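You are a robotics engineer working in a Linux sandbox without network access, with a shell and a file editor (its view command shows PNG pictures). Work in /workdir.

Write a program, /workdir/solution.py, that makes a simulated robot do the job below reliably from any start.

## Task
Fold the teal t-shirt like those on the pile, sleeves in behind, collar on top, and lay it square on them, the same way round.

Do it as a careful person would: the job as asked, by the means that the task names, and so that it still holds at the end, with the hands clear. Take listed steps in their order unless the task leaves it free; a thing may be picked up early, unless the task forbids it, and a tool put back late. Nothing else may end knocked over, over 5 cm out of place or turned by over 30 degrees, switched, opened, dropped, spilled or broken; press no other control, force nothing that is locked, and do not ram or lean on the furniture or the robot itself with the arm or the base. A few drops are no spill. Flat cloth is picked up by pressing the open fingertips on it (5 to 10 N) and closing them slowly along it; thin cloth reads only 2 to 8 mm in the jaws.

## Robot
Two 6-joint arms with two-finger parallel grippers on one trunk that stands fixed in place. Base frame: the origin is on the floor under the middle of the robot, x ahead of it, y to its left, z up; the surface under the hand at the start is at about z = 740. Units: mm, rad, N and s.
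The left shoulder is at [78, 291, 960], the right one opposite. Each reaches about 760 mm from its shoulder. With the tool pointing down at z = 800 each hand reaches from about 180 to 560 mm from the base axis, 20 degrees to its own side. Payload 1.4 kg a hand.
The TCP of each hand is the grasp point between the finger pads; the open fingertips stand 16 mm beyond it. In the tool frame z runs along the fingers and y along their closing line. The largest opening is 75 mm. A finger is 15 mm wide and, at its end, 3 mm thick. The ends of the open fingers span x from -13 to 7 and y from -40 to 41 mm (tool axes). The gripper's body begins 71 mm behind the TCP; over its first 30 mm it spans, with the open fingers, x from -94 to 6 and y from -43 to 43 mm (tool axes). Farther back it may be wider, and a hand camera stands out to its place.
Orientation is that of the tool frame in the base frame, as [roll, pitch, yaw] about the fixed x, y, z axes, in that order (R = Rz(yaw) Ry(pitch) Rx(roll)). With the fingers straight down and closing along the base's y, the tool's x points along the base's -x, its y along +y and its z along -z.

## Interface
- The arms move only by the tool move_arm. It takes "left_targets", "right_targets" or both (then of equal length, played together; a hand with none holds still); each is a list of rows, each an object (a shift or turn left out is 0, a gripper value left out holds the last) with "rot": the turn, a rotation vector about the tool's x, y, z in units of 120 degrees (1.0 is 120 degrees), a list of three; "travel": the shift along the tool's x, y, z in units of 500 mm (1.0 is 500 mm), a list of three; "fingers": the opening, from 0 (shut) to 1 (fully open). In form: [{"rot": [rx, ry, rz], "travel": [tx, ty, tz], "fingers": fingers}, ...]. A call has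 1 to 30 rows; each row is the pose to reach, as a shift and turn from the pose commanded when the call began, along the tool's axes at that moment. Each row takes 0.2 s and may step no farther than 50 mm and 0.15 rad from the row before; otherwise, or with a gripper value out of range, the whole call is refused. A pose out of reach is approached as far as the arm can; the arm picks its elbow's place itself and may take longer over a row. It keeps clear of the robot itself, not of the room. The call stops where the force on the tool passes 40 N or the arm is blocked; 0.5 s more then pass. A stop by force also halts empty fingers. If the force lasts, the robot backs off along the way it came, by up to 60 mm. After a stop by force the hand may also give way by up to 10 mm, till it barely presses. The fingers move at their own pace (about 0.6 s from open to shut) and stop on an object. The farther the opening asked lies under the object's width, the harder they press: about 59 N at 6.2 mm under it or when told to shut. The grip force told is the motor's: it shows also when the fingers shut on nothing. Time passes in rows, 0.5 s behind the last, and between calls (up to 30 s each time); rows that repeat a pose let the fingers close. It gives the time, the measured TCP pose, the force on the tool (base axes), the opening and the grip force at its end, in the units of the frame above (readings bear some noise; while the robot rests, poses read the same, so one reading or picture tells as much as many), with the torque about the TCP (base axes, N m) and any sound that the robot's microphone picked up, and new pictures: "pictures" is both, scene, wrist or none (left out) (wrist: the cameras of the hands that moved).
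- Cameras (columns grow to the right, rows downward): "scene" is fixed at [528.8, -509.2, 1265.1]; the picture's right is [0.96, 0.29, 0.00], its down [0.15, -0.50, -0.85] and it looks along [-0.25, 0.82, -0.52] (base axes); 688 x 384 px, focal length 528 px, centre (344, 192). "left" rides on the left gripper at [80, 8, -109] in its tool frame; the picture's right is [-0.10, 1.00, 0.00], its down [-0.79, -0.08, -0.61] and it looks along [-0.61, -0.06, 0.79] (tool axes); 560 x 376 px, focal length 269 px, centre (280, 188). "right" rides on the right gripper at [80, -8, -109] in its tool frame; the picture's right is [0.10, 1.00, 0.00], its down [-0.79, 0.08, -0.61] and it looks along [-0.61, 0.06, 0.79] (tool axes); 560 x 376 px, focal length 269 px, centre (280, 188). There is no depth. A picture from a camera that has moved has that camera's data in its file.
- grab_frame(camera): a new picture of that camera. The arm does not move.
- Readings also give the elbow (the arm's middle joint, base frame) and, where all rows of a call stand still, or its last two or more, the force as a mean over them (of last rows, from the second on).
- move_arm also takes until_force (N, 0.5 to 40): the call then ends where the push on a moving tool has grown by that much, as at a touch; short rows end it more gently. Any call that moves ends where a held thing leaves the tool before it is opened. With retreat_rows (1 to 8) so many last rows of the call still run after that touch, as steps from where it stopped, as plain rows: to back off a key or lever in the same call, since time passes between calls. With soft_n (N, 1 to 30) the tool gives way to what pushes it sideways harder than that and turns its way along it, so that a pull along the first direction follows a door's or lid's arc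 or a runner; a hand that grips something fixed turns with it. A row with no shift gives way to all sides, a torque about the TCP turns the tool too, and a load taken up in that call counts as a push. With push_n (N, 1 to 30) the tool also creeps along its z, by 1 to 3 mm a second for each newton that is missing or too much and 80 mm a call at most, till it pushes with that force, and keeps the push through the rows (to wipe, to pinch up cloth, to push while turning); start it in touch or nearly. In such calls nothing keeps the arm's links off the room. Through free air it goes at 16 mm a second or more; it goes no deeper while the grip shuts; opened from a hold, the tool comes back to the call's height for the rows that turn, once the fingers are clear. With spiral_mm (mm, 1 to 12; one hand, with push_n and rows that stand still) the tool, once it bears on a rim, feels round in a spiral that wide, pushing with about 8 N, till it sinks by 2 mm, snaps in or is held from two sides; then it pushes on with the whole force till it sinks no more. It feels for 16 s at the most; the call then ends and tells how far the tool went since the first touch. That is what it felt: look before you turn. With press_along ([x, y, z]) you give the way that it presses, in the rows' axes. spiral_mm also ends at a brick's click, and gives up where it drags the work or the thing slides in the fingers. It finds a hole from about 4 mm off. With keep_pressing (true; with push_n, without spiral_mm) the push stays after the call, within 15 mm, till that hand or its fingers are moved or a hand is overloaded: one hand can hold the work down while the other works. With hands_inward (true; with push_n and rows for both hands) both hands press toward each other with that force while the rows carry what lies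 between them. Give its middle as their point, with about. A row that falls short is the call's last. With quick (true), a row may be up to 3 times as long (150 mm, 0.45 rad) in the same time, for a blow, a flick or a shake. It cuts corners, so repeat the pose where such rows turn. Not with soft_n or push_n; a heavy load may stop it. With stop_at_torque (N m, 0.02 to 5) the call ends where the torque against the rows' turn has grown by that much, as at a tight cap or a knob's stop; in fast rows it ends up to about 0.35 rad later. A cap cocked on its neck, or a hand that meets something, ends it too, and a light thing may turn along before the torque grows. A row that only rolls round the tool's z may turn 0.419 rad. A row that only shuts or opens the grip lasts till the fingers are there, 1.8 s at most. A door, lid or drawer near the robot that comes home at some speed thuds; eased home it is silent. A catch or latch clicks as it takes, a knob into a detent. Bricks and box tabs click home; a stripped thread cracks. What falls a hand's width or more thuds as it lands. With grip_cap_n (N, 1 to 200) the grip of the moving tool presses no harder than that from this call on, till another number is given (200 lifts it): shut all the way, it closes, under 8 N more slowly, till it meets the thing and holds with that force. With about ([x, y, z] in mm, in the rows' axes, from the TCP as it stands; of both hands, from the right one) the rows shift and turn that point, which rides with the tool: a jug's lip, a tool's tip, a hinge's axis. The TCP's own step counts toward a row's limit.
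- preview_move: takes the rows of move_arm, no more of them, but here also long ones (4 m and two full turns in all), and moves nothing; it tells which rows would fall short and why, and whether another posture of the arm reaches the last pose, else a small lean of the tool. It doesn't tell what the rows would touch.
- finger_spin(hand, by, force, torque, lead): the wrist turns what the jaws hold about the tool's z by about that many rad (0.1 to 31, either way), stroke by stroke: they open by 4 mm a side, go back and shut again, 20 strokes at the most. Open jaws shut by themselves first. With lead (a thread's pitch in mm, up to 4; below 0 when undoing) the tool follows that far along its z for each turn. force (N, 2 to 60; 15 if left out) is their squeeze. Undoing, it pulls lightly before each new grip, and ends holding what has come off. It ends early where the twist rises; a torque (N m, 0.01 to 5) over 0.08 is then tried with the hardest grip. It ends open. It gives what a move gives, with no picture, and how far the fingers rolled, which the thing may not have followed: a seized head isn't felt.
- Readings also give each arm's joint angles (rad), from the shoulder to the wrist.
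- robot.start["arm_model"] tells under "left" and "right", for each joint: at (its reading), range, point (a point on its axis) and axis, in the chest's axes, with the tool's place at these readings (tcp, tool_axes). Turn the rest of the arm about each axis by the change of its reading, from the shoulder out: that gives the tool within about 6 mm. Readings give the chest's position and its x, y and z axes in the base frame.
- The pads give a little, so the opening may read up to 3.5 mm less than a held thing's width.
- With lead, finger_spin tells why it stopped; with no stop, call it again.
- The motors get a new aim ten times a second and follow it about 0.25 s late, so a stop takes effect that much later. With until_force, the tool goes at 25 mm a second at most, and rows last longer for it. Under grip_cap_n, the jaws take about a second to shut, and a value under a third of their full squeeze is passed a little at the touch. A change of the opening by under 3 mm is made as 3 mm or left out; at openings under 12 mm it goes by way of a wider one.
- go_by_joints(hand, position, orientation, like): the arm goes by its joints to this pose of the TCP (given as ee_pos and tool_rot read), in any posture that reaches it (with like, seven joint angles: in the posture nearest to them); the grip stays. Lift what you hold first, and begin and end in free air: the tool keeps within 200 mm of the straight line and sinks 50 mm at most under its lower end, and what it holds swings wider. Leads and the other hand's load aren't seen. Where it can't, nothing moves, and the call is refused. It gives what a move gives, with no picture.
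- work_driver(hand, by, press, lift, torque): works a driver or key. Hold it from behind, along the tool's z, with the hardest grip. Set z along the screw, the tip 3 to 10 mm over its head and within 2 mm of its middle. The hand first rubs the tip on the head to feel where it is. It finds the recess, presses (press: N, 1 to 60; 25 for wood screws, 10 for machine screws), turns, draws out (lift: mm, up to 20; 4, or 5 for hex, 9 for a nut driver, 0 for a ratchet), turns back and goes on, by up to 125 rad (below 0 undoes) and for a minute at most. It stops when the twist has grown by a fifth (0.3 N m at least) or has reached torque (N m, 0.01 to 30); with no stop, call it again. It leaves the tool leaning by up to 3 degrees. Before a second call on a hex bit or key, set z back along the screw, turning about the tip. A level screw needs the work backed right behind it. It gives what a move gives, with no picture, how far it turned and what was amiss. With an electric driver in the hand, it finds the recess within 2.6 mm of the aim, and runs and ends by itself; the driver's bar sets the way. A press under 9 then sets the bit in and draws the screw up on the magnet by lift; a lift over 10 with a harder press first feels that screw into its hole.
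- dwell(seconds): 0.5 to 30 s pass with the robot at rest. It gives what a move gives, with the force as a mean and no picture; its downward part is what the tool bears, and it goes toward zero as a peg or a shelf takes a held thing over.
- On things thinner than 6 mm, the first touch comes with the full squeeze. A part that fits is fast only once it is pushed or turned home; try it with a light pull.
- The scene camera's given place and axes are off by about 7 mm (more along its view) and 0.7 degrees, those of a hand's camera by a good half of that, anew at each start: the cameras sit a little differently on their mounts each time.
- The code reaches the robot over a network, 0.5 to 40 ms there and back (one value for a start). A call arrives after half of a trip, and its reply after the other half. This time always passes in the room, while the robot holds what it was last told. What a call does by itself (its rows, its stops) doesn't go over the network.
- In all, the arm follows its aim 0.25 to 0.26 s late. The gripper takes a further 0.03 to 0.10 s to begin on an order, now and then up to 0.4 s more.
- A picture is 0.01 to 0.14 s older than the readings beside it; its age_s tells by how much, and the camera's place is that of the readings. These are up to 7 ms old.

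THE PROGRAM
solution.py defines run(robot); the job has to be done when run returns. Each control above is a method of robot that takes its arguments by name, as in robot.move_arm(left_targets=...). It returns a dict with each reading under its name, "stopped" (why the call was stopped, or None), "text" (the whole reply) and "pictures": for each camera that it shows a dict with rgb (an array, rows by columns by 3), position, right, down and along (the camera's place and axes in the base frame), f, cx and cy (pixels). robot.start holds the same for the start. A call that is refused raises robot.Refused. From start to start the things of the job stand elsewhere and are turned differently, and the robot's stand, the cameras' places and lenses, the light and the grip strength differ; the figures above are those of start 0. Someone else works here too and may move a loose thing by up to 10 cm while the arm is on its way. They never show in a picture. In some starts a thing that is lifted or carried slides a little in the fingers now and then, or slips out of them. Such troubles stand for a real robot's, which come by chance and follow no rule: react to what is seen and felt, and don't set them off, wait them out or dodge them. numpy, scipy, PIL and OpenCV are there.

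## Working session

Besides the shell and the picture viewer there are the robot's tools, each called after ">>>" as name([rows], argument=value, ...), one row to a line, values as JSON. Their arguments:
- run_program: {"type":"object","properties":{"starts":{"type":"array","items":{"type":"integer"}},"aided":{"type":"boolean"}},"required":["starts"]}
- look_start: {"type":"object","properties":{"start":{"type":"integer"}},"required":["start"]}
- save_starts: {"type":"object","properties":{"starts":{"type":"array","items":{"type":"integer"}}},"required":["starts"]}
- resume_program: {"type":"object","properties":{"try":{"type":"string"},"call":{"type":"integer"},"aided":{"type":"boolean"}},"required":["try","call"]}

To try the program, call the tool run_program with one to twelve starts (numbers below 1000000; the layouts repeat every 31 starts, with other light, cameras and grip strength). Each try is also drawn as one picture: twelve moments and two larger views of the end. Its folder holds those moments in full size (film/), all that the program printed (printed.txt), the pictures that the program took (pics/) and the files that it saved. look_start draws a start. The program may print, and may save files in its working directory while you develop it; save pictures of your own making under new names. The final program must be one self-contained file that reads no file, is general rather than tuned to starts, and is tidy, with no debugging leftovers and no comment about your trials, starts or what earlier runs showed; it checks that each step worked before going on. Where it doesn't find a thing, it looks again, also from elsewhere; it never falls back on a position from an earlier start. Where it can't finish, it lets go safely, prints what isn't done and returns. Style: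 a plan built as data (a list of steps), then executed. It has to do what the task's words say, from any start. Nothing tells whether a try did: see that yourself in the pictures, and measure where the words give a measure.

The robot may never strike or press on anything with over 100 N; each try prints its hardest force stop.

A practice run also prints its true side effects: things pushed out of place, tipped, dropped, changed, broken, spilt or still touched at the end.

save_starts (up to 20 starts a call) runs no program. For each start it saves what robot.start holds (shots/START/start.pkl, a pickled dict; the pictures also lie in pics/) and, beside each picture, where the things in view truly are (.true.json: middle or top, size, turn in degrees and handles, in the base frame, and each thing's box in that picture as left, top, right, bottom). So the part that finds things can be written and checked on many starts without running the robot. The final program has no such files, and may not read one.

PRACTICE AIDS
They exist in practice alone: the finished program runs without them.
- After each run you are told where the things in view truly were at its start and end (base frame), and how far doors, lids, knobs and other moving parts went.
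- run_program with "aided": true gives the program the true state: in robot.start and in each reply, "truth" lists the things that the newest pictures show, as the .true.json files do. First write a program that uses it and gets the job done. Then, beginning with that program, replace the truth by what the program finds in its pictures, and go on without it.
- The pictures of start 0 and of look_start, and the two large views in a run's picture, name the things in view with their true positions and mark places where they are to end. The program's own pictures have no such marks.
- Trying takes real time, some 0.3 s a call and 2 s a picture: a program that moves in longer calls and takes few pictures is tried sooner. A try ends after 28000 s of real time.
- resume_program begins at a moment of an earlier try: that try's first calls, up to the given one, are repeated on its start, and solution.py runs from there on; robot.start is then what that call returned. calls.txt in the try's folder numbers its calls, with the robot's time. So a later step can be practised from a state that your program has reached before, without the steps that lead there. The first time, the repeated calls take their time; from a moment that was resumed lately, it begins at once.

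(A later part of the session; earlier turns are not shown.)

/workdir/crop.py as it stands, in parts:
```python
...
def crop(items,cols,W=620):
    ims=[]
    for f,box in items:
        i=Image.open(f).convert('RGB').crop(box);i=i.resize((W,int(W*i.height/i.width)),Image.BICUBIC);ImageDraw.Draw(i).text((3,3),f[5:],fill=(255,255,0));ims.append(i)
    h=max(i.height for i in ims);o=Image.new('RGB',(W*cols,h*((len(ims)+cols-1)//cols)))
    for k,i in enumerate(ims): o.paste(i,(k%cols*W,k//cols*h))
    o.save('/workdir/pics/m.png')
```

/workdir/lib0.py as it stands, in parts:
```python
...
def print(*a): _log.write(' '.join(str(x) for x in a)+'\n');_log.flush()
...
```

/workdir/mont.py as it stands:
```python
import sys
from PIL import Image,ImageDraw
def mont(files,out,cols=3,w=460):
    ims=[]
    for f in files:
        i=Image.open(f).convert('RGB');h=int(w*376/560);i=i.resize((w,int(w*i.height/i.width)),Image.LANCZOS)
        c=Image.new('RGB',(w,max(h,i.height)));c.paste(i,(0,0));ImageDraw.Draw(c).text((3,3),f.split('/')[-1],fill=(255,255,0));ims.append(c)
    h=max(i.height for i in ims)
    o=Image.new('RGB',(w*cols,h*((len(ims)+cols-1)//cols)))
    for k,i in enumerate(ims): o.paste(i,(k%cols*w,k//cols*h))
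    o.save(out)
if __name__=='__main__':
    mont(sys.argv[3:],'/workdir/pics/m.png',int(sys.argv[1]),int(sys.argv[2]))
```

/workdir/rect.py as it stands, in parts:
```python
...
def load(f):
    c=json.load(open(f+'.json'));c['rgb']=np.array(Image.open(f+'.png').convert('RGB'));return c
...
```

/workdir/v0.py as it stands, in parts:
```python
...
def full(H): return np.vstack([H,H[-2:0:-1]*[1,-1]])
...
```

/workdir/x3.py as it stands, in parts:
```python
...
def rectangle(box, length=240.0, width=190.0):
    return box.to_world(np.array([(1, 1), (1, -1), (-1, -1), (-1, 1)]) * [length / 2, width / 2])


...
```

View /workdir/pics/m.png

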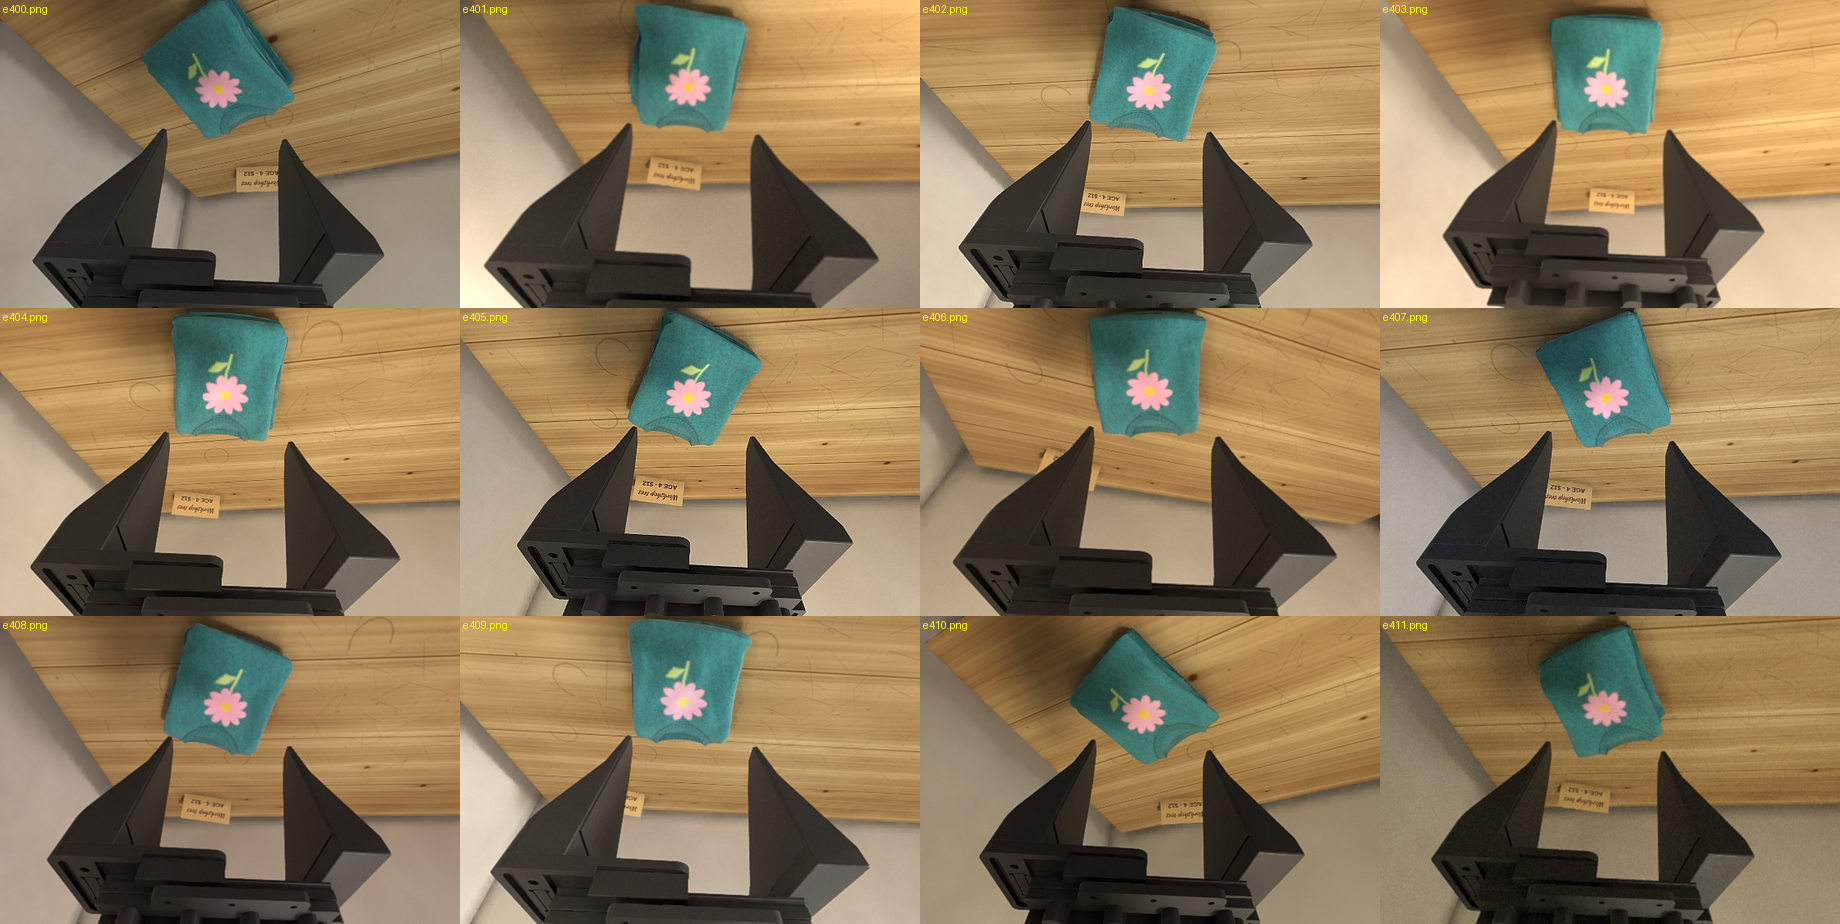

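>>> run_program(starts=[412,413,414,415,416,417,418,419,420,421,422,423])

```text
start 412: the program ran to its end; ended at 275 s after 113 calls; force stops 0; side effects: none; picture: runs/081_start412/film.png
truly, at the start (base frame, mm): teal t-shirt middle [451.0, -116.0, 742.0], its own corners (two of the hem, then the upper outer ends) [[220.0, 52.0, 742.0], [219.0, -281.0, 742.0], [564.0, -369.0, 743.0], [567.0, 136.0, 743.0]], the middle of its top edge [654.0, -117.0, 742.0], 100% lying open; folded teal t-shirt middle [498.0, -509.0, 771.0], turned -56.0 degrees; folded teal t-shirt middle [503.0, -504.0, 750.0], turned -59.0 degrees
truly, at the end (base frame, mm): teal t-shirt middle [500.0, -493.0, 793.0], its own corners (two of the hem, then the upper outer ends) [[547.0, -408.0, 791.0], [590.0, -465.0, 789.0], [492.0, -411.0, 794.0], [570.0, -502.0, 791.0]], the middle of its top edge [585.0, -416.0, 783.0], 29% lying open; folded teal t-shirt middle [512.0, -488.0, 771.0], turned -46.0 degrees; folded teal t-shirt middle [520.0, -486.0, 750.0], turned -48.0 degrees

start 413: the program ran to its end; ended at 211 s after 89 calls; force stops 0; side effects: none; picture: runs/081_start413/film.png
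truly, at the start (base frame, mm): teal t-shirt middle [456.0, 73.0, 742.0], its own corners (two of the hem, then the upper outer ends) [[211.0, 218.0, 742.0], [240.0, -113.0, 742.0], [592.0, -169.0, 743.0], [548.0, 334.0, 743.0]], the middle of its top edge [658.0, 90.0, 742.0], 100% lying open; folded teal t-shirt middle [394.0, -312.0, 771.0], turned -100.0 degrees; folded teal t-shirt middle [404.0, -315.0, 750.0], turned -103.0 degrees
truly, at the end (base frame, mm): teal t-shirt middle [388.0, -312.0, 793.0], its own corners (two of the hem, then the upper outer ends) [[474.0, -320.0, 790.0], [461.0, -364.0, 789.0], [452.0, -280.0, 791.0], [426.0, -389.0, 796.0]], the middle of its top edge [503.0, -342.0, 783.0], 28% lying open; folded teal t-shirt middle [397.0, -315.0, 771.0], turned -104.0 degrees; folded teal t-shirt middle [406.0, -322.0, 750.0], turned -104.0 degrees

start 414: the program ran to its end; ended at 293 s after 121 calls; force stops 0; side effects: none; picture: runs/081_start414/film.png
truly, at the start (base frame, mm): teal t-shirt middle [437.0, 28.0, 742.0], its own corners (two of the hem, then the upper outer ends) [[197.0, 182.0, 742.0], [215.0, -151.0, 742.0], [565.0, -218.0, 743.0], [538.0, 286.0, 743.0]], the middle of its top edge [640.0, 38.0, 742.0], 100% lying open; folded teal t-shirt middle [281.0, -466.0, 771.0], turned -107.0 degrees; folded teal t-shirt middle [291.0, -465.0, 750.0], turned -109.0 degrees
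truly, at the end (base frame, mm): teal t-shirt middle [284.0, -472.0, 794.0], its own corners (two of the hem, then the upper outer ends) [[366.0, -495.0, 790.0], [342.0, -546.0, 791.0], [351.0, -459.0, 794.0], [326.0, -547.0, 803.0]], the middle of its top edge [394.0, -515.0, 783.0], 28% lying open; folded teal t-shirt middle [293.0, -472.0, 771.0], turned -112.0 degrees; folded teal t-shirt middle [297.0, -474.0, 750.0], turned -113.0 degrees; workshop tees sign middle [730.0, -550.0, 776.0], turned -106.0 degrees

start 415: the program ran to its end; ended at 228 s after 100 calls; force stops 0; side effects: none; picture: runs/081_start415/film.png
truly, at the start (base frame, mm): teal t-shirt middle [486.0, 127.0, 742.0], its own corners (two of the hem, then the upper outer ends) [[251.0, 289.0, 742.0], [258.0, -44.0, 742.0], [606.0, -123.0, 743.0], [596.0, 382.0, 743.0]], the middle of its top edge [689.0, 131.0, 742.0], 100% lying open; folded teal t-shirt middle [448.0, -378.0, 771.0], turned -70.0 degrees; folded teal t-shirt middle [456.0, -368.0, 750.0], turned -73.0 degrees
truly, at the end (base frame, mm): teal t-shirt middle [441.0, -377.0, 793.0], its own corners (two of the hem, then the upper outer ends) [[520.0, -328.0, 791.0], [531.0, -375.0, 792.0], [482.0, -309.0, 791.0], [503.0, -419.0, 795.0]], the middle of its top edge [551.0, -343.0, 783.0], 28% lying open; folded teal t-shirt middle [450.0, -375.0, 771.0], turned -72.0 degrees; folded teal t-shirt middle [459.0, -371.0, 750.0], turned -73.0 degrees

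start 416: the program ran to its end; ended at 282 s after 117 calls; force stops 0; side effects: none; picture: runs/081_start416/film.png
truly, at the start (base frame, mm): teal t-shirt middle [501.0, 47.0, 742.0], its own corners (two of the hem, then the upper outer ends) [[227.0, 125.0, 742.0], [339.0, -188.0, 742.0], [694.0, -151.0, 743.0], [523.0, 323.0, 743.0]], the middle of its top edge [692.0, 116.0, 742.0], 100% lying open; folded teal t-shirt middle [325.0, -325.0, 771.0], turned -80.0 degrees; folded teal t-shirt middle [336.0, -313.0, 750.0], turned -83.0 degrees
truly, at the end (base frame, mm): teal t-shirt middle [339.0, -336.0, 792.0], its own corners (two of the hem, then the upper outer ends) [[425.0, -294.0, 786.0], [429.0, -374.0, 789.0], [402.0, -291.0, 793.0], [404.0, -387.0, 796.0]], the middle of its top edge [455.0, -327.0, 783.0], 30% lying open; folded teal t-shirt middle [346.0, -332.0, 771.0], turned -84.0 degrees; folded teal t-shirt middle [356.0, -329.0, 750.0], turned -86.0 degrees

start 417: the program ran to its end; ended at 256 s after 109 calls; force stops 0; side effects: none; picture: runs/081_start417/film.png
truly, at the start (base frame, mm): teal t-shirt middle [464.0, 105.0, 742.0], its own corners (two of the hem, then the upper outer ends) [[239.0, 279.0, 742.0], [227.0, -54.0, 742.0], [570.0, -151.0, 743.0], [588.0, 353.0, 743.0]], the middle of its top edge [667.0, 98.0, 742.0], 100% lying open; folded teal t-shirt middle [373.0, -301.0, 771.0], turned -83.0 degrees; folded teal t-shirt middle [385.0, -292.0, 750.0], turned -86.0 degrees
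truly, at the end (base frame, mm): teal t-shirt middle [375.0, -304.0, 793.0], its own corners (two of the hem, then the upper outer ends) [[462.0, -259.0, 787.0], [470.0, -335.0, 788.0], [415.0, -242.0, 791.0], [433.0, -363.0, 796.0]], the middle of its top edge [491.0, -296.0, 783.0], 28% lying open; folded teal t-shirt middle [382.0, -303.0, 771.0], turned -87.0 degrees; folded teal t-shirt middle [394.0, -300.0, 750.0], turned -87.0 degrees

start 418: the program ran to its end; ended at 270 s after 121 calls; force stops 0; side effects: none; picture: runs/081_start418/film.png
truly, at the start (base frame, mm): teal t-shirt middle [442.0, 18.0, 742.0], its own corners (two of the hem, then the upper outer ends) [[171.0, 107.0, 742.0], [271.0, -211.0, 742.0], [627.0, -188.0, 743.0], [475.0, 293.0, 743.0]], the middle of its top edge [635.0, 79.0, 742.0], 100% lying open; folded teal t-shirt middle [451.0, -367.0, 771.0], turned -106.0 degrees; folded teal t-shirt middle [460.0, -366.0, 750.0], turned -109.0 degrees
truly, at the end (base frame, mm): teal t-shirt middle [439.0, -365.0, 793.0], its own corners (two of the hem, then the upper outer ends) [[534.0, -365.0, 789.0], [515.0, -424.0, 789.0], [502.0, -335.0, 791.0], [479.0, -438.0, 797.0]], the middle of its top edge [556.0, -386.0, 783.0], 29% lying open; folded teal t-shirt middle [446.0, -367.0, 771.0], turned -104.0 degrees; folded teal t-shirt middle [455.0, -375.0, 750.0], turned -105.0 degrees; workshop tees sign middle [730.0, -500.0, 776.0], turned -106.0 degrees

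start 419: the program ran to its end; ended at 244 s after 102 calls; force stops 0; side effects: none; picture: runs/081_start419/film.png
truly, at the start (base frame, mm): teal t-shirt middle [559.0, -33.0, 742.0], its own corners (two of the hem, then the upper outer ends) [[278.0, 16.0, 742.0], [423.0, -284.0, 742.0], [772.0, -211.0, 743.0], [552.0, 244.0, 743.0]], the middle of its top edge [741.0, 55.0, 742.0], 100% lying open; folded teal t-shirt middle [392.0, -545.0, 771.0], turned -96.0 degrees; folded teal t-shirt middle [402.0, -548.0, 750.0], turned -98.0 degrees
truly, at the end (base frame, mm): teal t-shirt middle [394.0, -541.0, 794.0], its own corners (two of the hem, then the upper outer ends) [[493.0, -519.0, 786.0], [482.0, -576.0, 790.0], [449.0, -497.0, 795.0], [441.0, -616.0, 791.0]], the middle of its top edge [505.0, -570.0, 783.0], 27% lying open; folded teal t-shirt middle [402.0, -547.0, 771.0], turned -100.0 degrees; folded teal t-shirt middle [409.0, -556.0, 750.0], turned -100.0 degrees

start 420: the program ran to its end; ended at 293 s after 124 calls; force stops 0; side effects: none; picture: runs/081_start420/film.png
truly, at the start (base frame, mm): teal t-shirt middle [417.0, -103.0, 742.0], its own corners (two of the hem, then the upper outer ends) [[185.0, 63.0, 742.0], [186.0, -270.0, 742.0], [532.0, -355.0, 743.0], [531.0, 150.0, 743.0]], the middle of its top edge [620.0, -103.0, 742.0], 100% lying open; folded teal t-shirt middle [329.0, -536.0, 771.0], turned -116.0 degrees; folded teal t-shirt middle [338.0, -532.0, 750.0], turned -119.0 degrees
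truly, at the end (base frame, mm): teal t-shirt middle [317.0, -526.0, 793.0], its own corners (two of the hem, then the upper outer ends) [[410.0, -540.0, 791.0], [394.0, -565.0, 792.0], [394.0, -487.0, 795.0], [336.0, -607.0, 791.0]], the middle of its top edge [424.0, -570.0, 783.0], 26% lying open; folded teal t-shirt middle [324.0, -533.0, 771.0], turned -114.0 degrees; folded teal t-shirt middle [328.0, -536.0, 750.0], turned -114.0 degrees

start 421: the program ran to its end; ended at 294 s after 126 calls; force stops 0; side effects: none; picture: runs/081_start421/film.png
truly, at the start (base frame, mm): teal t-shirt middle [498.0, 45.0, 742.0], its own corners (two of the hem, then the upper outer ends) [[234.0, 153.0, 742.0], [311.0, -171.0, 742.0], [668.0, -174.0, 743.0], [551.0, 317.0, 743.0]], the middle of its top edge [695.0, 92.0, 742.0], 100% lying open; folded teal t-shirt middle [457.0, -308.0, 771.0], turned -120.0 degrees; folded teal t-shirt middle [466.0, -305.0, 750.0], turned -123.0 degrees
truly, at the end (base frame, mm): teal t-shirt middle [464.0, -307.0, 793.0], its own corners (two of the hem, then the upper outer ends) [[568.0, -322.0, 789.0], [531.0, -386.0, 790.0], [536.0, -286.0, 791.0], [494.0, -382.0, 797.0]], the middle of its top edge [564.0, -356.0, 786.0], 27% lying open; folded teal t-shirt middle [465.0, -310.0, 771.0], turned -117.0 degrees; folded teal t-shirt middle [470.0, -310.0, 750.0], turned -118.0 degrees

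start 422: the program ran to its end; ended at 398 s after 166 calls; force stops 0; side effects: none; picture: runs/081_start422/film.png
truly, at the start (base frame, mm): teal t-shirt middle [521.0, -55.0, 742.0], its own corners (two of the hem, then the upper outer ends) [[300.0, 125.0, 742.0], [280.0, -207.0, 742.0], [620.0, -314.0, 743.0], [651.0, 189.0, 743.0]], the middle of its top edge [724.0, -68.0, 742.0], 100% lying open; folded teal t-shirt middle [480.0, -586.0, 771.0], turned -102.0 degrees; folded teal t-shirt middle [490.0, -588.0, 750.0], turned -104.0 degrees
truly, at the end (base frame, mm): teal t-shirt middle [472.0, -585.0, 793.0], its own corners (two of the hem, then the upper outer ends) [[573.0, -574.0, 789.0], [549.0, -629.0, 790.0], [543.0, -538.0, 796.0], [513.0, -657.0, 792.0]], the middle of its top edge [585.0, -609.0, 783.0], 27% lying open; folded teal t-shirt middle [477.0, -585.0, 771.0], turned -99.0 degrees; folded teal t-shirt middle [486.0, -596.0, 750.0], turned -100.0 degrees

start 423: the program ran to its end; ended at 264 s after 109 calls; force stops 0; side effects: none; picture: runs/081_start423/film.png
truly, at the start (base frame, mm): teal t-shirt middle [474.0, -13.0, 742.0], its own corners (two of the hem, then the upper outer ends) [[219.0, 114.0, 742.0], [272.0, -214.0, 742.0], [628.0, -244.0, 743.0], [547.0, 254.0, 743.0]], the middle of its top edge [674.0, 19.0, 742.0], 100% lying open; folded teal t-shirt middle [429.0, -432.0, 771.0], turned -60.0 degrees; folded teal t-shirt middle [435.0, -427.0, 750.0], turned -62.0 degrees
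truly, at the end (base frame, mm): teal t-shirt middle [418.0, -415.0, 792.0], its own corners (two of the hem, then the upper outer ends) [[477.0, -339.0, 790.0], [503.0, -396.0, 791.0], [475.0, -351.0, 796.0], [497.0, -437.0, 795.0]], the middle of its top edge [530.0, -381.0, 783.0], 30% lying open; folded teal t-shirt middle [425.0, -411.0, 771.0], turned -67.0 degrees; folded teal t-shirt middle [433.0, -411.0, 750.0], turned -68.0 degrees
```

```bash
cd /workdir; for s in $(seq 412 423); do echo "== $s: $(cat runs/081_start$s/printed.txt)"; done
cat > me.py <<'E'
# me.py : end truth (typed in) in the top pile shirt's frame
import numpy as np,sys
R={412:((500,-493),(585,-416),(512,-488,-46),(498,-509,-56)),413:((388,-312),(503,-342),(397,-315,-104),(394,-312,-100)),
414:((284,-472),(394,-515),(293,-472,-112),(281,-466,-107)),415:((441,-377),(551,-343),(450,-375,-72),(448,-378,-70)),
416:((339,-336),(455,-327),(346,-332,-84),(325,-325,-80)),417:((375,-304),(491,-296),(382,-303,-87),(373,-301,-83)),
418:((439,-365),(556,-386),(446,-367,-104),(451,-367,-106)),419:((394,-541),(505,-570),(402,-547,-100),(392,-545,-96)),
420:((317,-526),(424,-570),(324,-533,-114),(329,-536,-116)),421:((464,-307),(564,-356),(465,-310,-117),(457,-308,-120)),
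422:((472,-585),(585,-609),(477,-585,-99),(480,-586,-102)),423:((418,-415),(530,-381),(425,-411,-67),(429,-432,-60))}
for k,(m,n,p,h) in R.items():
    a=np.radians(p[2]+90);A=np.array([[np.cos(a),np.sin(a)],[-np.sin(a),np.cos(a)]])
    m=A@(np.array(m)-p[:2]);n=A@(np.array(n)-p[:2]);d=n-m
    print(k,k%31,'mid',m.round(),'neck',n.round(),'turn %.0f'%np.degrees(np.arctan2(d[1],d[0])),'pile off %.0f mm %d deg'%(np.hypot(p[0]-h[0],p[1]-h[1]),p[2]-h[2]))
E
python me.py
fs=""; for s in $(seq 412 423); do f=$(ls runs/081_start$s/pics/*_right.png | tail -1); cp $f pics/e$s.png; fs="$fs pics/e$s.png"; done; python mont.py 4 460 $fs
```

```text
== 412: 
== 413: 
== 414: 
== 415: 
== 416: 
== 417: 
== 418: 
== 419: 
== 420: 
== 421: 
== 422: 
== 423: 
412 9 mid [-12.   5.] neck [103.   1.] turn -2 pile off 25 mm 10 deg
413 10 mid [-9.  1.] neck [109.  -1.] turn -1 pile off 4 mm -4 deg
414 11 mid [-8. -3.] neck [110.  -2.] turn 1 pile off 13 mm -5 deg
415 12 mid [-9.  1.] neck [106.  -1.] turn -1 pile off 4 mm -2 deg
416 13 mid [-7. -3.] neck [109.  -6.] turn -2 pile off 22 mm -4 deg
417 14 mid [-7. -1.] neck [109.   1.] turn 1 pile off 9 mm -4 deg
418 15 mid [-7.  0.] neck [111.   8.] turn 4 pile off 5 mm 2 deg
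419 16 mid [-9.  5.] neck [105.  -5.] turn -5 pile off 10 mm -4 deg
420 17 mid [-9.  4.] neck [106.   7.] turn 2 pile off 6 mm 2 deg
421 18 mid [-2.  2.] neck [109.   4.] turn 1 pile off 8 mm 3 deg
422 19 mid [-5. -1.] neck [110.  -7.] turn -3 pile off 3 mm 3 deg
423 20 mid [-8. -1.] neck [108. -13.] turn -6 pile off 21 mm -7 deg
```

View /workdir/pics/m.png

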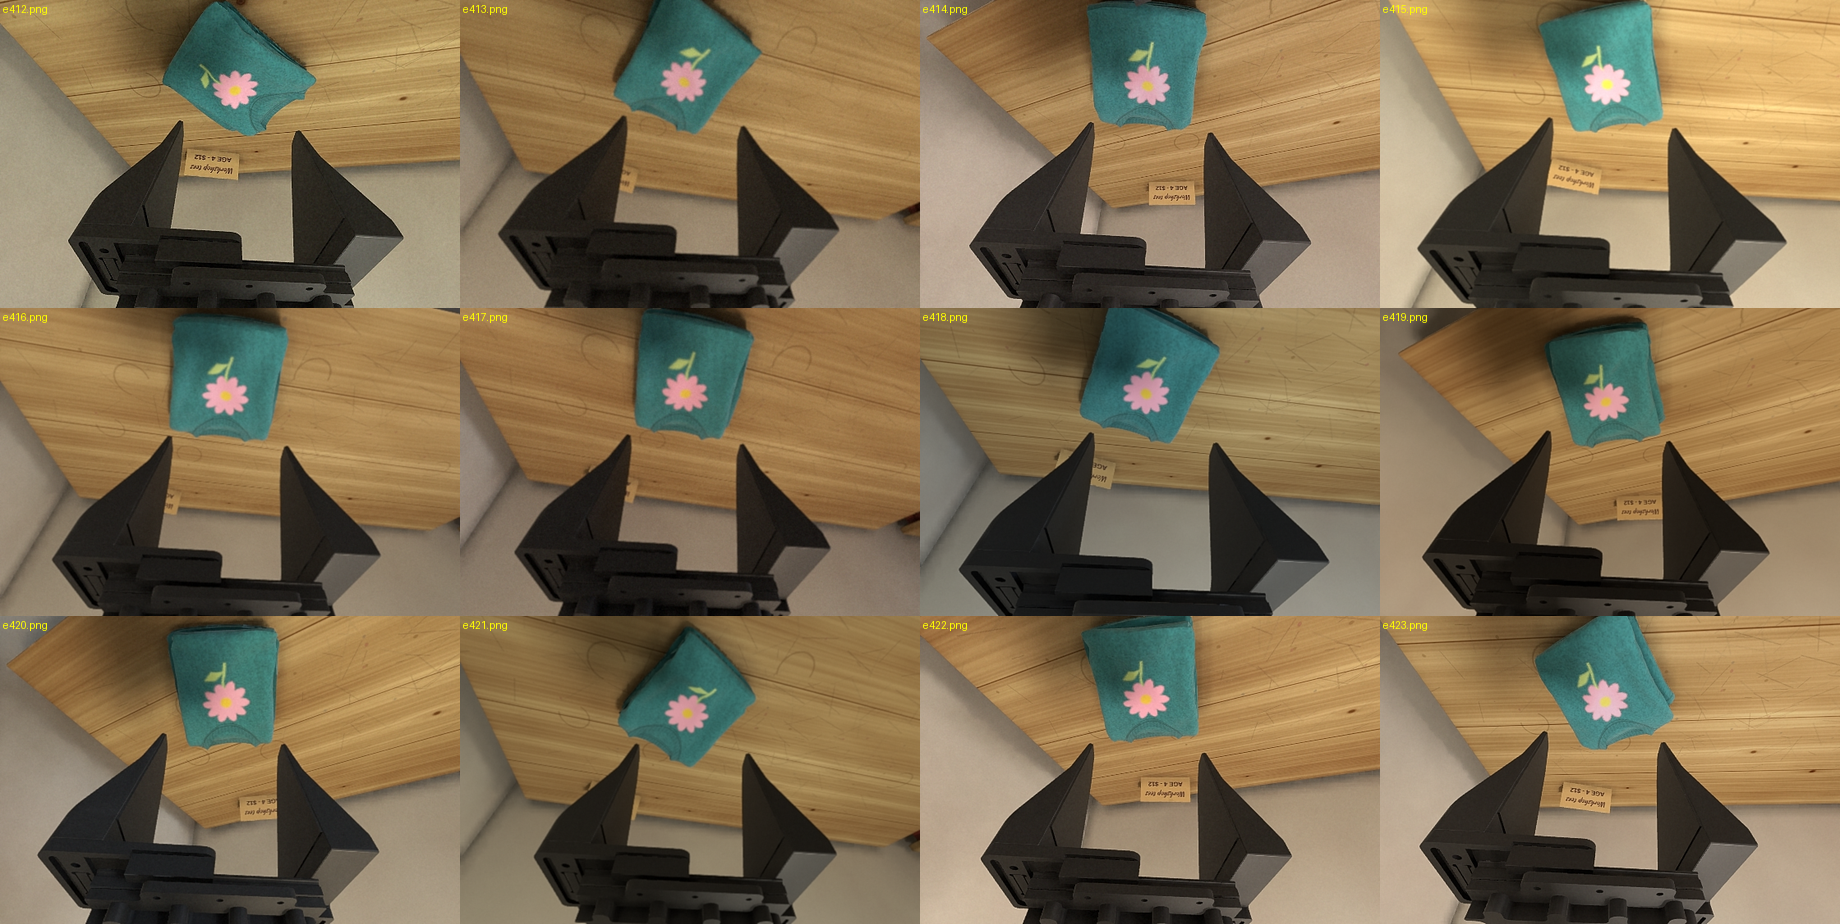

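>>> run_program(starts=[424,425,426,427,428,429,430])

```text
start 424: the program ran to its end; ended at 225 s after 94 calls; force stops 0; side effects: none; picture: runs/082_start424/film.png
truly, at the start (base frame, mm): teal t-shirt middle [413.0, 3.0, 742.0], its own corners (two of the hem, then the upper outer ends) [[199.0, 192.0, 742.0], [166.0, -139.0, 742.0], [502.0, -259.0, 743.0], [552.0, 243.0, 743.0]], the middle of its top edge [615.0, -17.0, 742.0], 100% lying open; folded teal t-shirt middle [373.0, -413.0, 771.0], turned -101.0 degrees; folded teal t-shirt middle [383.0, -415.0, 750.0], turned -103.0 degrees
truly, at the end (base frame, mm): teal t-shirt middle [361.0, -403.0, 794.0], its own corners (two of the hem, then the upper outer ends) [[451.0, -408.0, 788.0], [436.0, -465.0, 788.0], [416.0, -365.0, 791.0], [393.0, -447.0, 794.0]], the middle of its top edge [476.0, -425.0, 783.0], 28% lying open; folded teal t-shirt middle [373.0, -412.0, 771.0], turned -103.0 degrees; folded teal t-shirt middle [380.0, -419.0, 750.0], turned -105.0 degrees; workshop tees sign middle [730.0, -550.0, 776.0], turned -106.0 degrees

start 425: the program ran to its end; ended at 318 s after 141 calls; force stops 0; side effects: none; picture: runs/082_start425/film.png
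truly, at the start (base frame, mm): teal t-shirt middle [494.0, 66.0, 742.0], its own corners (two of the hem, then the upper outer ends) [[263.0, 233.0, 742.0], [262.0, -100.0, 742.0], [608.0, -186.0, 743.0], [609.0, 318.0, 743.0]], the middle of its top edge [697.0, 66.0, 742.0], 100% lying open; folded teal t-shirt middle [498.0, -373.0, 771.0], turned -116.0 degrees; folded teal t-shirt middle [507.0, -369.0, 750.0], turned -118.0 degrees
truly, at the end (base frame, mm): teal t-shirt middle [504.0, -378.0, 793.0], its own corners (two of the hem, then the upper outer ends) [[598.0, -391.0, 790.0], [562.0, -483.0, 790.0], [564.0, -352.0, 791.0], [525.0, -453.0, 794.0]], the middle of its top edge [612.0, -418.0, 783.0], 29% lying open; folded teal t-shirt middle [510.0, -381.0, 771.0], turned -112.0 degrees; folded teal t-shirt middle [519.0, -383.0, 750.0], turned -112.0 degrees

start 426: the program ran to its end; ended at 251 s after 106 calls; force stops 0; side effects: none; picture: runs/082_start426/film.png
truly, at the start (base frame, mm): teal t-shirt middle [483.0, -1.0, 742.0], its own corners (two of the hem, then the upper outer ends) [[219.0, 106.0, 742.0], [297.0, -217.0, 742.0], [654.0, -220.0, 743.0], [536.0, 271.0, 743.0]], the middle of its top edge [680.0, 46.0, 742.0], 100% lying open; folded teal t-shirt middle [379.0, -361.0, 771.0], turned -113.0 degrees; folded teal t-shirt middle [388.0, -356.0, 750.0], turned -116.0 degrees
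truly, at the end (base frame, mm): teal t-shirt middle [365.0, -358.0, 794.0], its own corners (two of the hem, then the upper outer ends) [[474.0, -355.0, 786.0], [428.0, -414.0, 790.0], [445.0, -324.0, 801.0], [414.0, -430.0, 794.0]], the middle of its top edge [476.0, -388.0, 783.0], 28% lying open; folded teal t-shirt middle [371.0, -360.0, 771.0], turned -109.0 degrees; folded teal t-shirt middle [378.0, -364.0, 750.0], turned -110.0 degrees

start 427: the program ran to its end; ended at 218 s after 95 calls; force stops 0; side effects: none; picture: runs/082_start427/film.png
truly, at the start (base frame, mm): teal t-shirt middle [416.0, -79.0, 742.0], its own corners (two of the hem, then the upper outer ends) [[191.0, 95.0, 742.0], [179.0, -237.0, 742.0], [522.0, -335.0, 743.0], [540.0, 169.0, 743.0]], the middle of its top edge [619.0, -86.0, 742.0], 100% lying open; folded teal t-shirt middle [439.0, -493.0, 771.0], turned -86.0 degrees; folded teal t-shirt middle [450.0, -487.0, 750.0], turned -89.0 degrees
truly, at the end (base frame, mm): teal t-shirt middle [439.0, -490.0, 793.0], its own corners (two of the hem, then the upper outer ends) [[537.0, -458.0, 788.0], [520.0, -520.0, 790.0], [497.0, -437.0, 796.0], [488.0, -551.0, 790.0]], the middle of its top edge [554.0, -492.0, 783.0], 28% lying open; folded teal t-shirt middle [448.0, -489.0, 771.0], turned -90.0 degrees; folded teal t-shirt middle [457.0, -491.0, 750.0], turned -90.0 degrees

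start 428: the program ran to its end; ended at 262 s after 109 calls; force stops 0; side effects: none; picture: runs/082_start428/film.png
truly, at the start (base frame, mm): teal t-shirt middle [445.0, 73.0, 742.0], its own corners (two of the hem, then the upper outer ends) [[210.0, 234.0, 742.0], [218.0, -98.0, 742.0], [565.0, -176.0, 743.0], [554.0, 328.0, 743.0]], the middle of its top edge [648.0, 78.0, 742.0], 100% lying open; folded teal t-shirt middle [419.0, -483.0, 771.0], turned -67.0 degrees; folded teal t-shirt middle [427.0, -475.0, 750.0], turned -70.0 degrees
truly, at the end (base frame, mm): teal t-shirt middle [403.0, -465.0, 794.0], its own corners (two of the hem, then the upper outer ends) [[485.0, -435.0, 791.0], [494.0, -463.0, 789.0], [443.0, -393.0, 791.0], [463.0, -515.0, 794.0]], the middle of its top edge [515.0, -431.0, 783.0], 26% lying open; folded teal t-shirt middle [412.0, -459.0, 771.0], turned -74.0 degrees; folded teal t-shirt middle [422.0, -456.0, 750.0], turned -74.0 degrees

start 429: the program ran to its end; ended at 319 s after 136 calls; force stops 0; side effects: none; picture: runs/082_start429/film.png
truly, at the start (base frame, mm): teal t-shirt middle [516.0, 80.0, 742.0], its own corners (two of the hem, then the upper outer ends) [[244.0, 168.0, 742.0], [346.0, -149.0, 742.0], [702.0, -125.0, 743.0], [548.0, 355.0, 743.0]], the middle of its top edge [709.0, 142.0, 742.0], 100% lying open; folded teal t-shirt middle [497.0, -367.0, 771.0], turned -109.0 degrees
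truly, at the end (base frame, mm): teal t-shirt middle [492.0, -373.0, 793.0], its own corners (two of the hem, then the upper outer ends) [[591.0, -370.0, 788.0], [573.0, -416.0, 791.0], [558.0, -330.0, 791.0], [517.0, -434.0, 793.0]], the middle of its top edge [603.0, -402.0, 783.0], 28% lying open; folded teal t-shirt middle [503.0, -373.0, 771.0], turned -105.0 degrees; folded teal t-shirt middle [514.0, -380.0, 750.0], turned -106.0 degrees

start 430: the program ran to its end; ended at 252 s after 106 calls; force stops 0; side effects: none; picture: runs/082_start430/film.png
truly, at the start (base frame, mm): teal t-shirt middle [489.0, 1.0, 742.0], its own corners (two of the hem, then the upper outer ends) [[211.0, 65.0, 742.0], [340.0, -242.0, 742.0], [692.0, -187.0, 743.0], [496.0, 278.0, 742.0]], the middle of its top edge [676.0, 80.0, 742.0], 100% lying open; folded teal t-shirt middle [419.0, -449.0, 771.0], turned -94.0 degrees; folded teal t-shirt middle [429.0, -450.0, 750.0], turned -97.0 degrees
truly, at the end (base frame, mm): teal t-shirt middle [415.0, -445.0, 793.0], its own corners (two of the hem, then the upper outer ends) [[516.0, -410.0, 786.0], [509.0, -474.0, 789.0], [472.0, -397.0, 794.0], [483.0, -490.0, 791.0]], the middle of its top edge [523.0, -468.0, 785.0], 27% lying open; folded teal t-shirt middle [423.0, -444.0, 771.0], turned -94.0 degrees; folded teal t-shirt middle [430.0, -450.0, 750.0], turned -95.0 degrees
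```

```bash
cd /workdir && cat z19.py; cat runs/081_start412/pics/$(ls runs/081_start412/pics | grep right.json | tail -1); sed -n '/^def check/,/^PLAN/p' solution.py
```

```text
exec(open('z17.py').read().split('D=[]')[0])
O=[]
for r in sys.argv[1].split('+'):
  for f in sorted(glob.glob(f'runs/{r}*/log.txt')):
    L=open(f).read().split('\n');T={};S={};step=None;W={}
    for l in L:
        if l.startswith('STEP'): step=l[5];S[step]=[]
        elif step: S[step].append(l)
        if 'truth own' in l: T[step]=truth(l);W[step]=nums(l.split('piles')[1])
    if 'K' not in T or 'J' not in T or len(W['K'])<6 or len(W['J'])<6: continue
    e=[np.r_[order(loc(T[k][3],T[k][1])),[loc(T[k][3],T[k][2])]] for k in 'JK'];d=e[1]-e[0]
    lo=[np.r_[loc(T[k][3],np.array(W[k][3:5])),W[k][5]-W[k][2]] for k in 'JK']
    P=[re.match(r'\s*PUSH \[(.*?)\] way (\S+) L (\S+) swing (\S+) -> \[(.*?)\] open (\S+) \[(.*?)\]',l) for l in S['K'] if 'PUSH' in l]
    n=int(f.split('start')[1].split('/')[0])
    O.append((n%31,f[5:17],'FL %3.0f'%e[0][2,1],'dv',d[:,1].round().astype(int),'low',lo[0].round().astype(int),lo[1].round().astype(int),['%s/%s%s'%(m[3],m[4],'' if m[6]=='1.0' else '*') for m in P]))
for o in sorted(O,key=lambda o:o[0]): print(*o)
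{"position": [278.0, -443.8, 1133.8], "right": [0.1584, 0.9873, -0.0159], "down": [0.6424, -0.0908, 0.761], "along": [0.7499, -0.1307, -0.6486], "f": 268.7, "cx": 280.0, "cy": 188.0, "age_s": 0.05}def check_result(job):
    (shirt, *size), (pile, *model) = job.shirt.box(), job.pile.box()
    if miss(shirt, pile, (25, 25, 12)) > 1 or np.abs(np.subtract(size, model)).max() > 25:
        raise Trouble("the shirt isn't square with the pile")


PLAN = [
```

```bash
cd /workdir; for s in $(seq 424 430); do echo "== $s: $(cat runs/082_start$s/printed.txt)"; done
cat > me2.py <<'E'
import numpy as np,cv2,json,glob
from PIL import Image,ImageDraw
R={400:((459,-624),(571,-610),(466,-619,-75),None),401:((462,-445),(578,-456),(478,-441,-99),(482,-442,-100)),402:((380,-408),(489,-445),(385,-406,-105),(379,-407,-102)),
403:((380,-447),(496,-463),(387,-452,-97),(380,-452,-90)),404:((400,-440),(511,-469),(404,-442,-99),(409,-442,-101)),405:((430,-428),(534,-477),(438,-429,-117),(432,-429,-117)),
406:((456,-310),(564,-266),(464,-306,-72),(461,-310,-69)),407:((423,-439),(536,-417),(435,-434,-73),(429,-439,-68)),408:((440,-423),(548,-458),(451,-423,-106),(452,-423,-108)),
409:((412,-394),(531,-400),(426,-394,-92),(420,-410,-90)),410:((394,-574),(498,-530),(399,-574,-66),(388,-578,-63)),411:((394,-416),(499,-373),(401,-411,-72),None),
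412:((500,-493),(585,-416),(512,-488,-46),(498,-509,-56)),413:((388,-312),(503,-342),(397,-315,-104),(394,-312,-100)),
414:((284,-472),(394,-515),(293,-472,-112),(281,-466,-107)),415:((441,-377),(551,-343),(450,-375,-72),(448,-378,-70)),
416:((339,-336),(455,-327),(346,-332,-84),(325,-325,-80)),417:((375,-304),(491,-296),(382,-303,-87),(373,-301,-83)),
418:((439,-365),(556,-386),(446,-367,-104),(451,-367,-106)),419:((394,-541),(505,-570),(402,-547,-100),(392,-545,-96)),
420:((317,-526),(424,-570),(324,-533,-114),(329,-536,-116)),421:((464,-307),(564,-356),(465,-310,-117),(457,-308,-120)),
422:((472,-585),(585,-609),(477,-585,-99),(480,-586,-102)),423:((418,-415),(530,-381),(425,-411,-67),(429,-432,-60)),
424:((361,-403),(476,-425),(373,-412,-103),(373,-413,-101)),425:((504,-378),(612,-418),(510,-381,-112),(498,-373,-116)),
426:((365,-358),(476,-388),(371,-360,-109),(379,-361,-113)),427:((439,-490),(554,-492),(448,-489,-90),(439,-493,-86)),
428:((403,-465),(515,-431),(412,-459,-74),(419,-483,-67)),429:((492,-373),(603,-402),(503,-373,-105),(497,-367,-109)),
430:((415,-445),(523,-468),(423,-444,-94),(419,-449,-94))}
ims=[]
for k,(m,n,p,h) in R.items():
    a=np.radians(p[2]+90);A=np.array([[np.cos(a),np.sin(a)],[-np.sin(a),np.cos(a)]])
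    m=A@(np.array(m)-p[:2]);n=A@(np.array(n)-p[:2]);d=n-m
    f=sorted(glob.glob(f'runs/08*_start{k}/pics/*_right.png'))[-1];c=json.load(open(f[:-3]+'json'));im=np.array(Image.open(f).convert('RGB'))
    def top(o):
        u,v=np.meshgrid(np.arange(160,-160,-1.),np.arange(140,-140,-1.),indexing='ij')
        xy=np.stack([u+o[0],v+o[1]],-1)@A+p[:2];P=np.dstack([xy,np.full(u.shape,788.)])-c['position']
        z=P@c['along'];return cv2.remap(im,(c['cx']+c['f']*(P@c['right'])/z).astype('f'),(c['cy']+c['f']*(P@c['down'])/z).astype('f'),cv2.INTER_CUBIC)
    def mask(t):
        t=t.astype(int);M=((t[...,1]-t[...,0]>12)&(t[...,2]-t[...,0]>5)).astype('u1')
        C=max(cv2.findContours(cv2.morphologyEx(M,cv2.MORPH_OPEN,np.ones((3,3))),0,1)[0],key=cv2.contourArea);return C
    o=np.zeros(2)
    for _ in range(2):
        C=mask(top(o));(x,y),s,an=cv2.minAreaRect(C);o+=[160-y,140-x]
    t=top(o);C=mask(t);s=sorted(cv2.minAreaRect(C)[1])
    print(k,k%31,'mid',m.round(),'neck',n.round(),'turn %.0f'%np.degrees(np.arctan2(d[1],d[0])),'stack outline %.0f x %.0f'%tuple(s),'' if h is None else 'pile off %.0f mm %d deg'%(np.hypot(p[0]-h[0],p[1]-h[1]),p[2]-h[2]))
    I=Image.fromarray(t);D=ImageDraw.Draw(I)
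    for e,col in((-25,'yellow'),(25,'red')): D.rectangle([140-94.5-e,160-114.5-e,140+94.5+e,160+114.5+e],outline=col)
    D.text((3,3),str(k),fill='white');ims.append(I)
O=Image.new('RGB',(280*7,320*3))
for j,I in enumerate(ims[10:]): O.paste(I,(j%7*280,j//7*320))
O.save('pics/m.png')
E
python me2.py
```

```text
== 424: 
== 425: 
== 426: 
== 427: 
== 428: 
== 429: 
== 430: 
400 28 mid [-8. -3.] neck [104. -18.] turn -8 stack outline 238 x 241 
401 29 mid [-15.  -6.] neck [101.   1.] turn 4 stack outline 197 x 236 pile off 4 mm 1 deg
402 30 mid [-4. -3.] neck [111. -11.] turn -4 stack outline 219 x 246 pile off 6 mm -3 deg
403 0 mid [-8.  4.] neck [110.   2.] turn -1 stack outline 203 x 240 pile off 7 mm -7 deg
404 1 mid [-4.  1.] neck [110. -10.] turn -6 stack outline 201 x 237 pile off 5 mm 2 deg
405 2 mid [-8. -3.] neck [107.   1.] turn 2 stack outline 190 x 236 pile off 6 mm 0 deg
406 3 mid [-9. -1.] neck [107.   7.] turn 4 stack outline 199 x 230 pile off 5 mm -3 deg
407 4 mid [-13.  -1.] neck [102. -13.] turn -6 stack outline 199 x 238 pile off 8 mm -5 deg
408 5 mid [-11.  -3.] neck [103.  -7.] turn -2 stack outline 204 x 237 pile off 1 mm 2 deg
409 6 mid [-14.  -0.] neck [105.  -2.] turn -1 stack outline 191 x 226 pile off 17 mm -2 deg
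410 7 mid [-5.  2.] neck [108.  -0.] turn -1 stack outline 212 x 242 pile off 12 mm -3 deg
411 8 mid [-8. -3.] neck [105.   6.] turn 4 stack outline 212 x 234 
412 9 mid [-12.   5.] neck [103.   1.] turn -2 stack outline 186 x 224 pile off 25 mm 10 deg
413 10 mid [-9.  1.] neck [109.  -1.] turn -1 stack outline 189 x 228 pile off 4 mm -4 deg
414 11 mid [-8. -3.] neck [110.  -2.] turn 1 stack outline 202 x 244 pile off 13 mm -5 deg
415 12 mid [-9.  1.] neck [106.  -1.] turn -1 stack outline 192 x 232 pile off 4 mm -2 deg
416 13 mid [-7. -3.] neck [109.  -6.] turn -2 stack outline 212 x 241 pile off 22 mm -4 deg
417 14 mid [-7. -1.] neck [109.   1.] turn 1 stack outline 184 x 220 pile off 9 mm -4 deg
418 15 mid [-7.  0.] neck [111.   8.] turn 4 stack outline 198 x 225 pile off 5 mm 2 deg
419 16 mid [-9.  5.] neck [105.  -5.] turn -5 stack outline 197 x 234 pile off 10 mm -4 deg
420 17 mid [-9.  4.] neck [106.   7.] turn 2 stack outline 181 x 238 pile off 6 mm 2 deg
421 18 mid [-2.  2.] neck [109.   4.] turn 1 stack outline 210 x 251 pile off 8 mm 3 deg
422 19 mid [-5. -1.] neck [110.  -7.] turn -3 stack outline 185 x 227 pile off 3 mm 3 deg
423 20 mid [-8. -1.] neck [108. -13.] turn -6 stack outline 209 x 230 pile off 21 mm -7 deg
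424 21 mid [-14.   6.] neck [103.  11.] turn 2 stack outline 180 x 214 pile off 1 mm -2 deg
425 22 mid [-7.  1.] neck [108.   4.] turn 2 stack outline 190 x 216 pile off 14 mm 4 deg
426 23 mid [-6. -0.] neck [108.   8.] turn 4 stack outline 218 x 253 pile off 8 mm 4 deg
427 24 mid [-9. -1.] neck [106.  -3.] turn -1 stack outline 190 x 224 pile off 10 mm -4 deg
428 25 mid [-10.  -3.] neck [107.  -1.] turn 1 stack outline 194 x 237 pile off 25 mm -7 deg
429 26 mid [-11.  -3.] neck [104.  -2.] turn 0 stack outline 183 x 228 pile off 8 mm 4 deg
430 27 mid [-8. -2.] neck [101. -17.] turn -8 stack outline 213 x 253 pile off 6 mm 0 deg
```

View /workdir/pics/m.png

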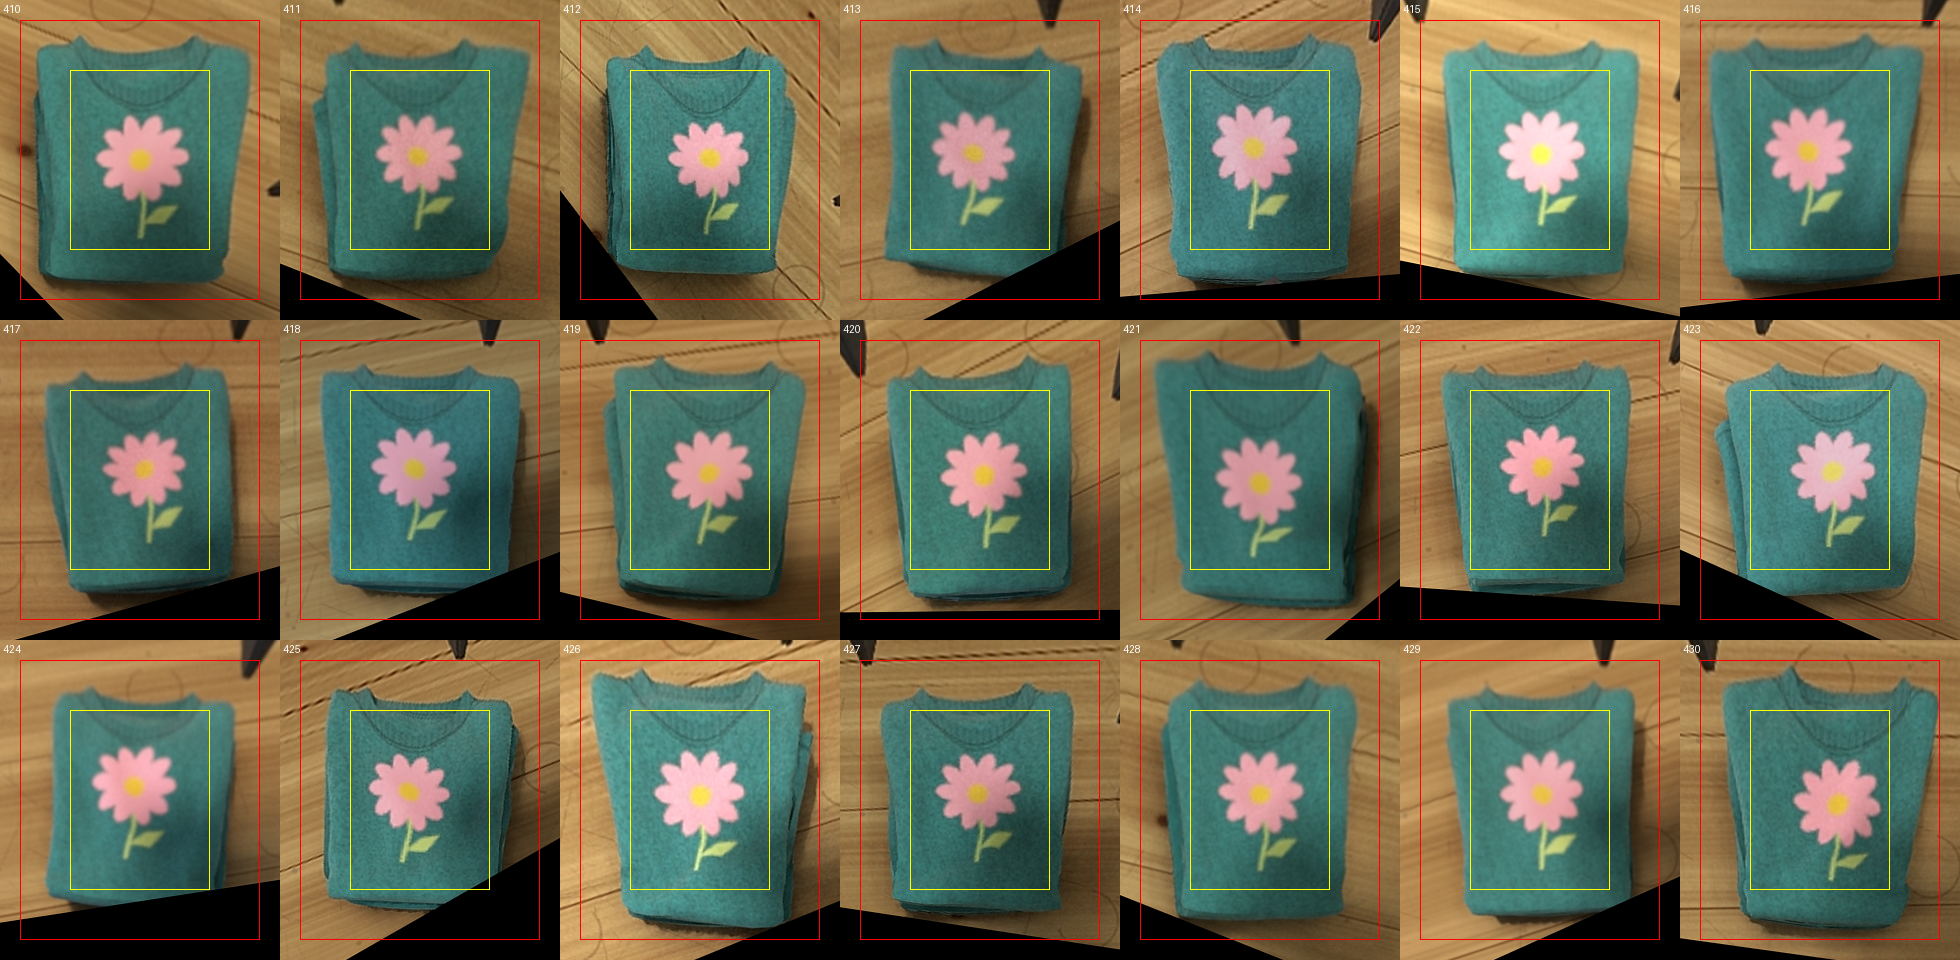

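```bash
cd /workdir && cat >> me2.py <<'E'
O=Image.new('RGB',(280*5,320*2))
for j,I in enumerate(ims[:10]): O.paste(I,(j%5*280,j//5*320))
O.save('pics/m2.png')
E
python me2.py >/dev/null
python - <<'E'
from PIL import Image
import glob
O=Image.new('RGB',(1280,400*4))
for j,k in enumerate((400,402,426,430)):
    f=glob.glob(f'/workdir/runs/08*_start{k}/film.png')[0];O.paste(Image.open(f).crop((0,600,1280,1000)),(0,400*j))
O.save('/workdir/pics/m3.png')
E
```

```text
(no output)
```

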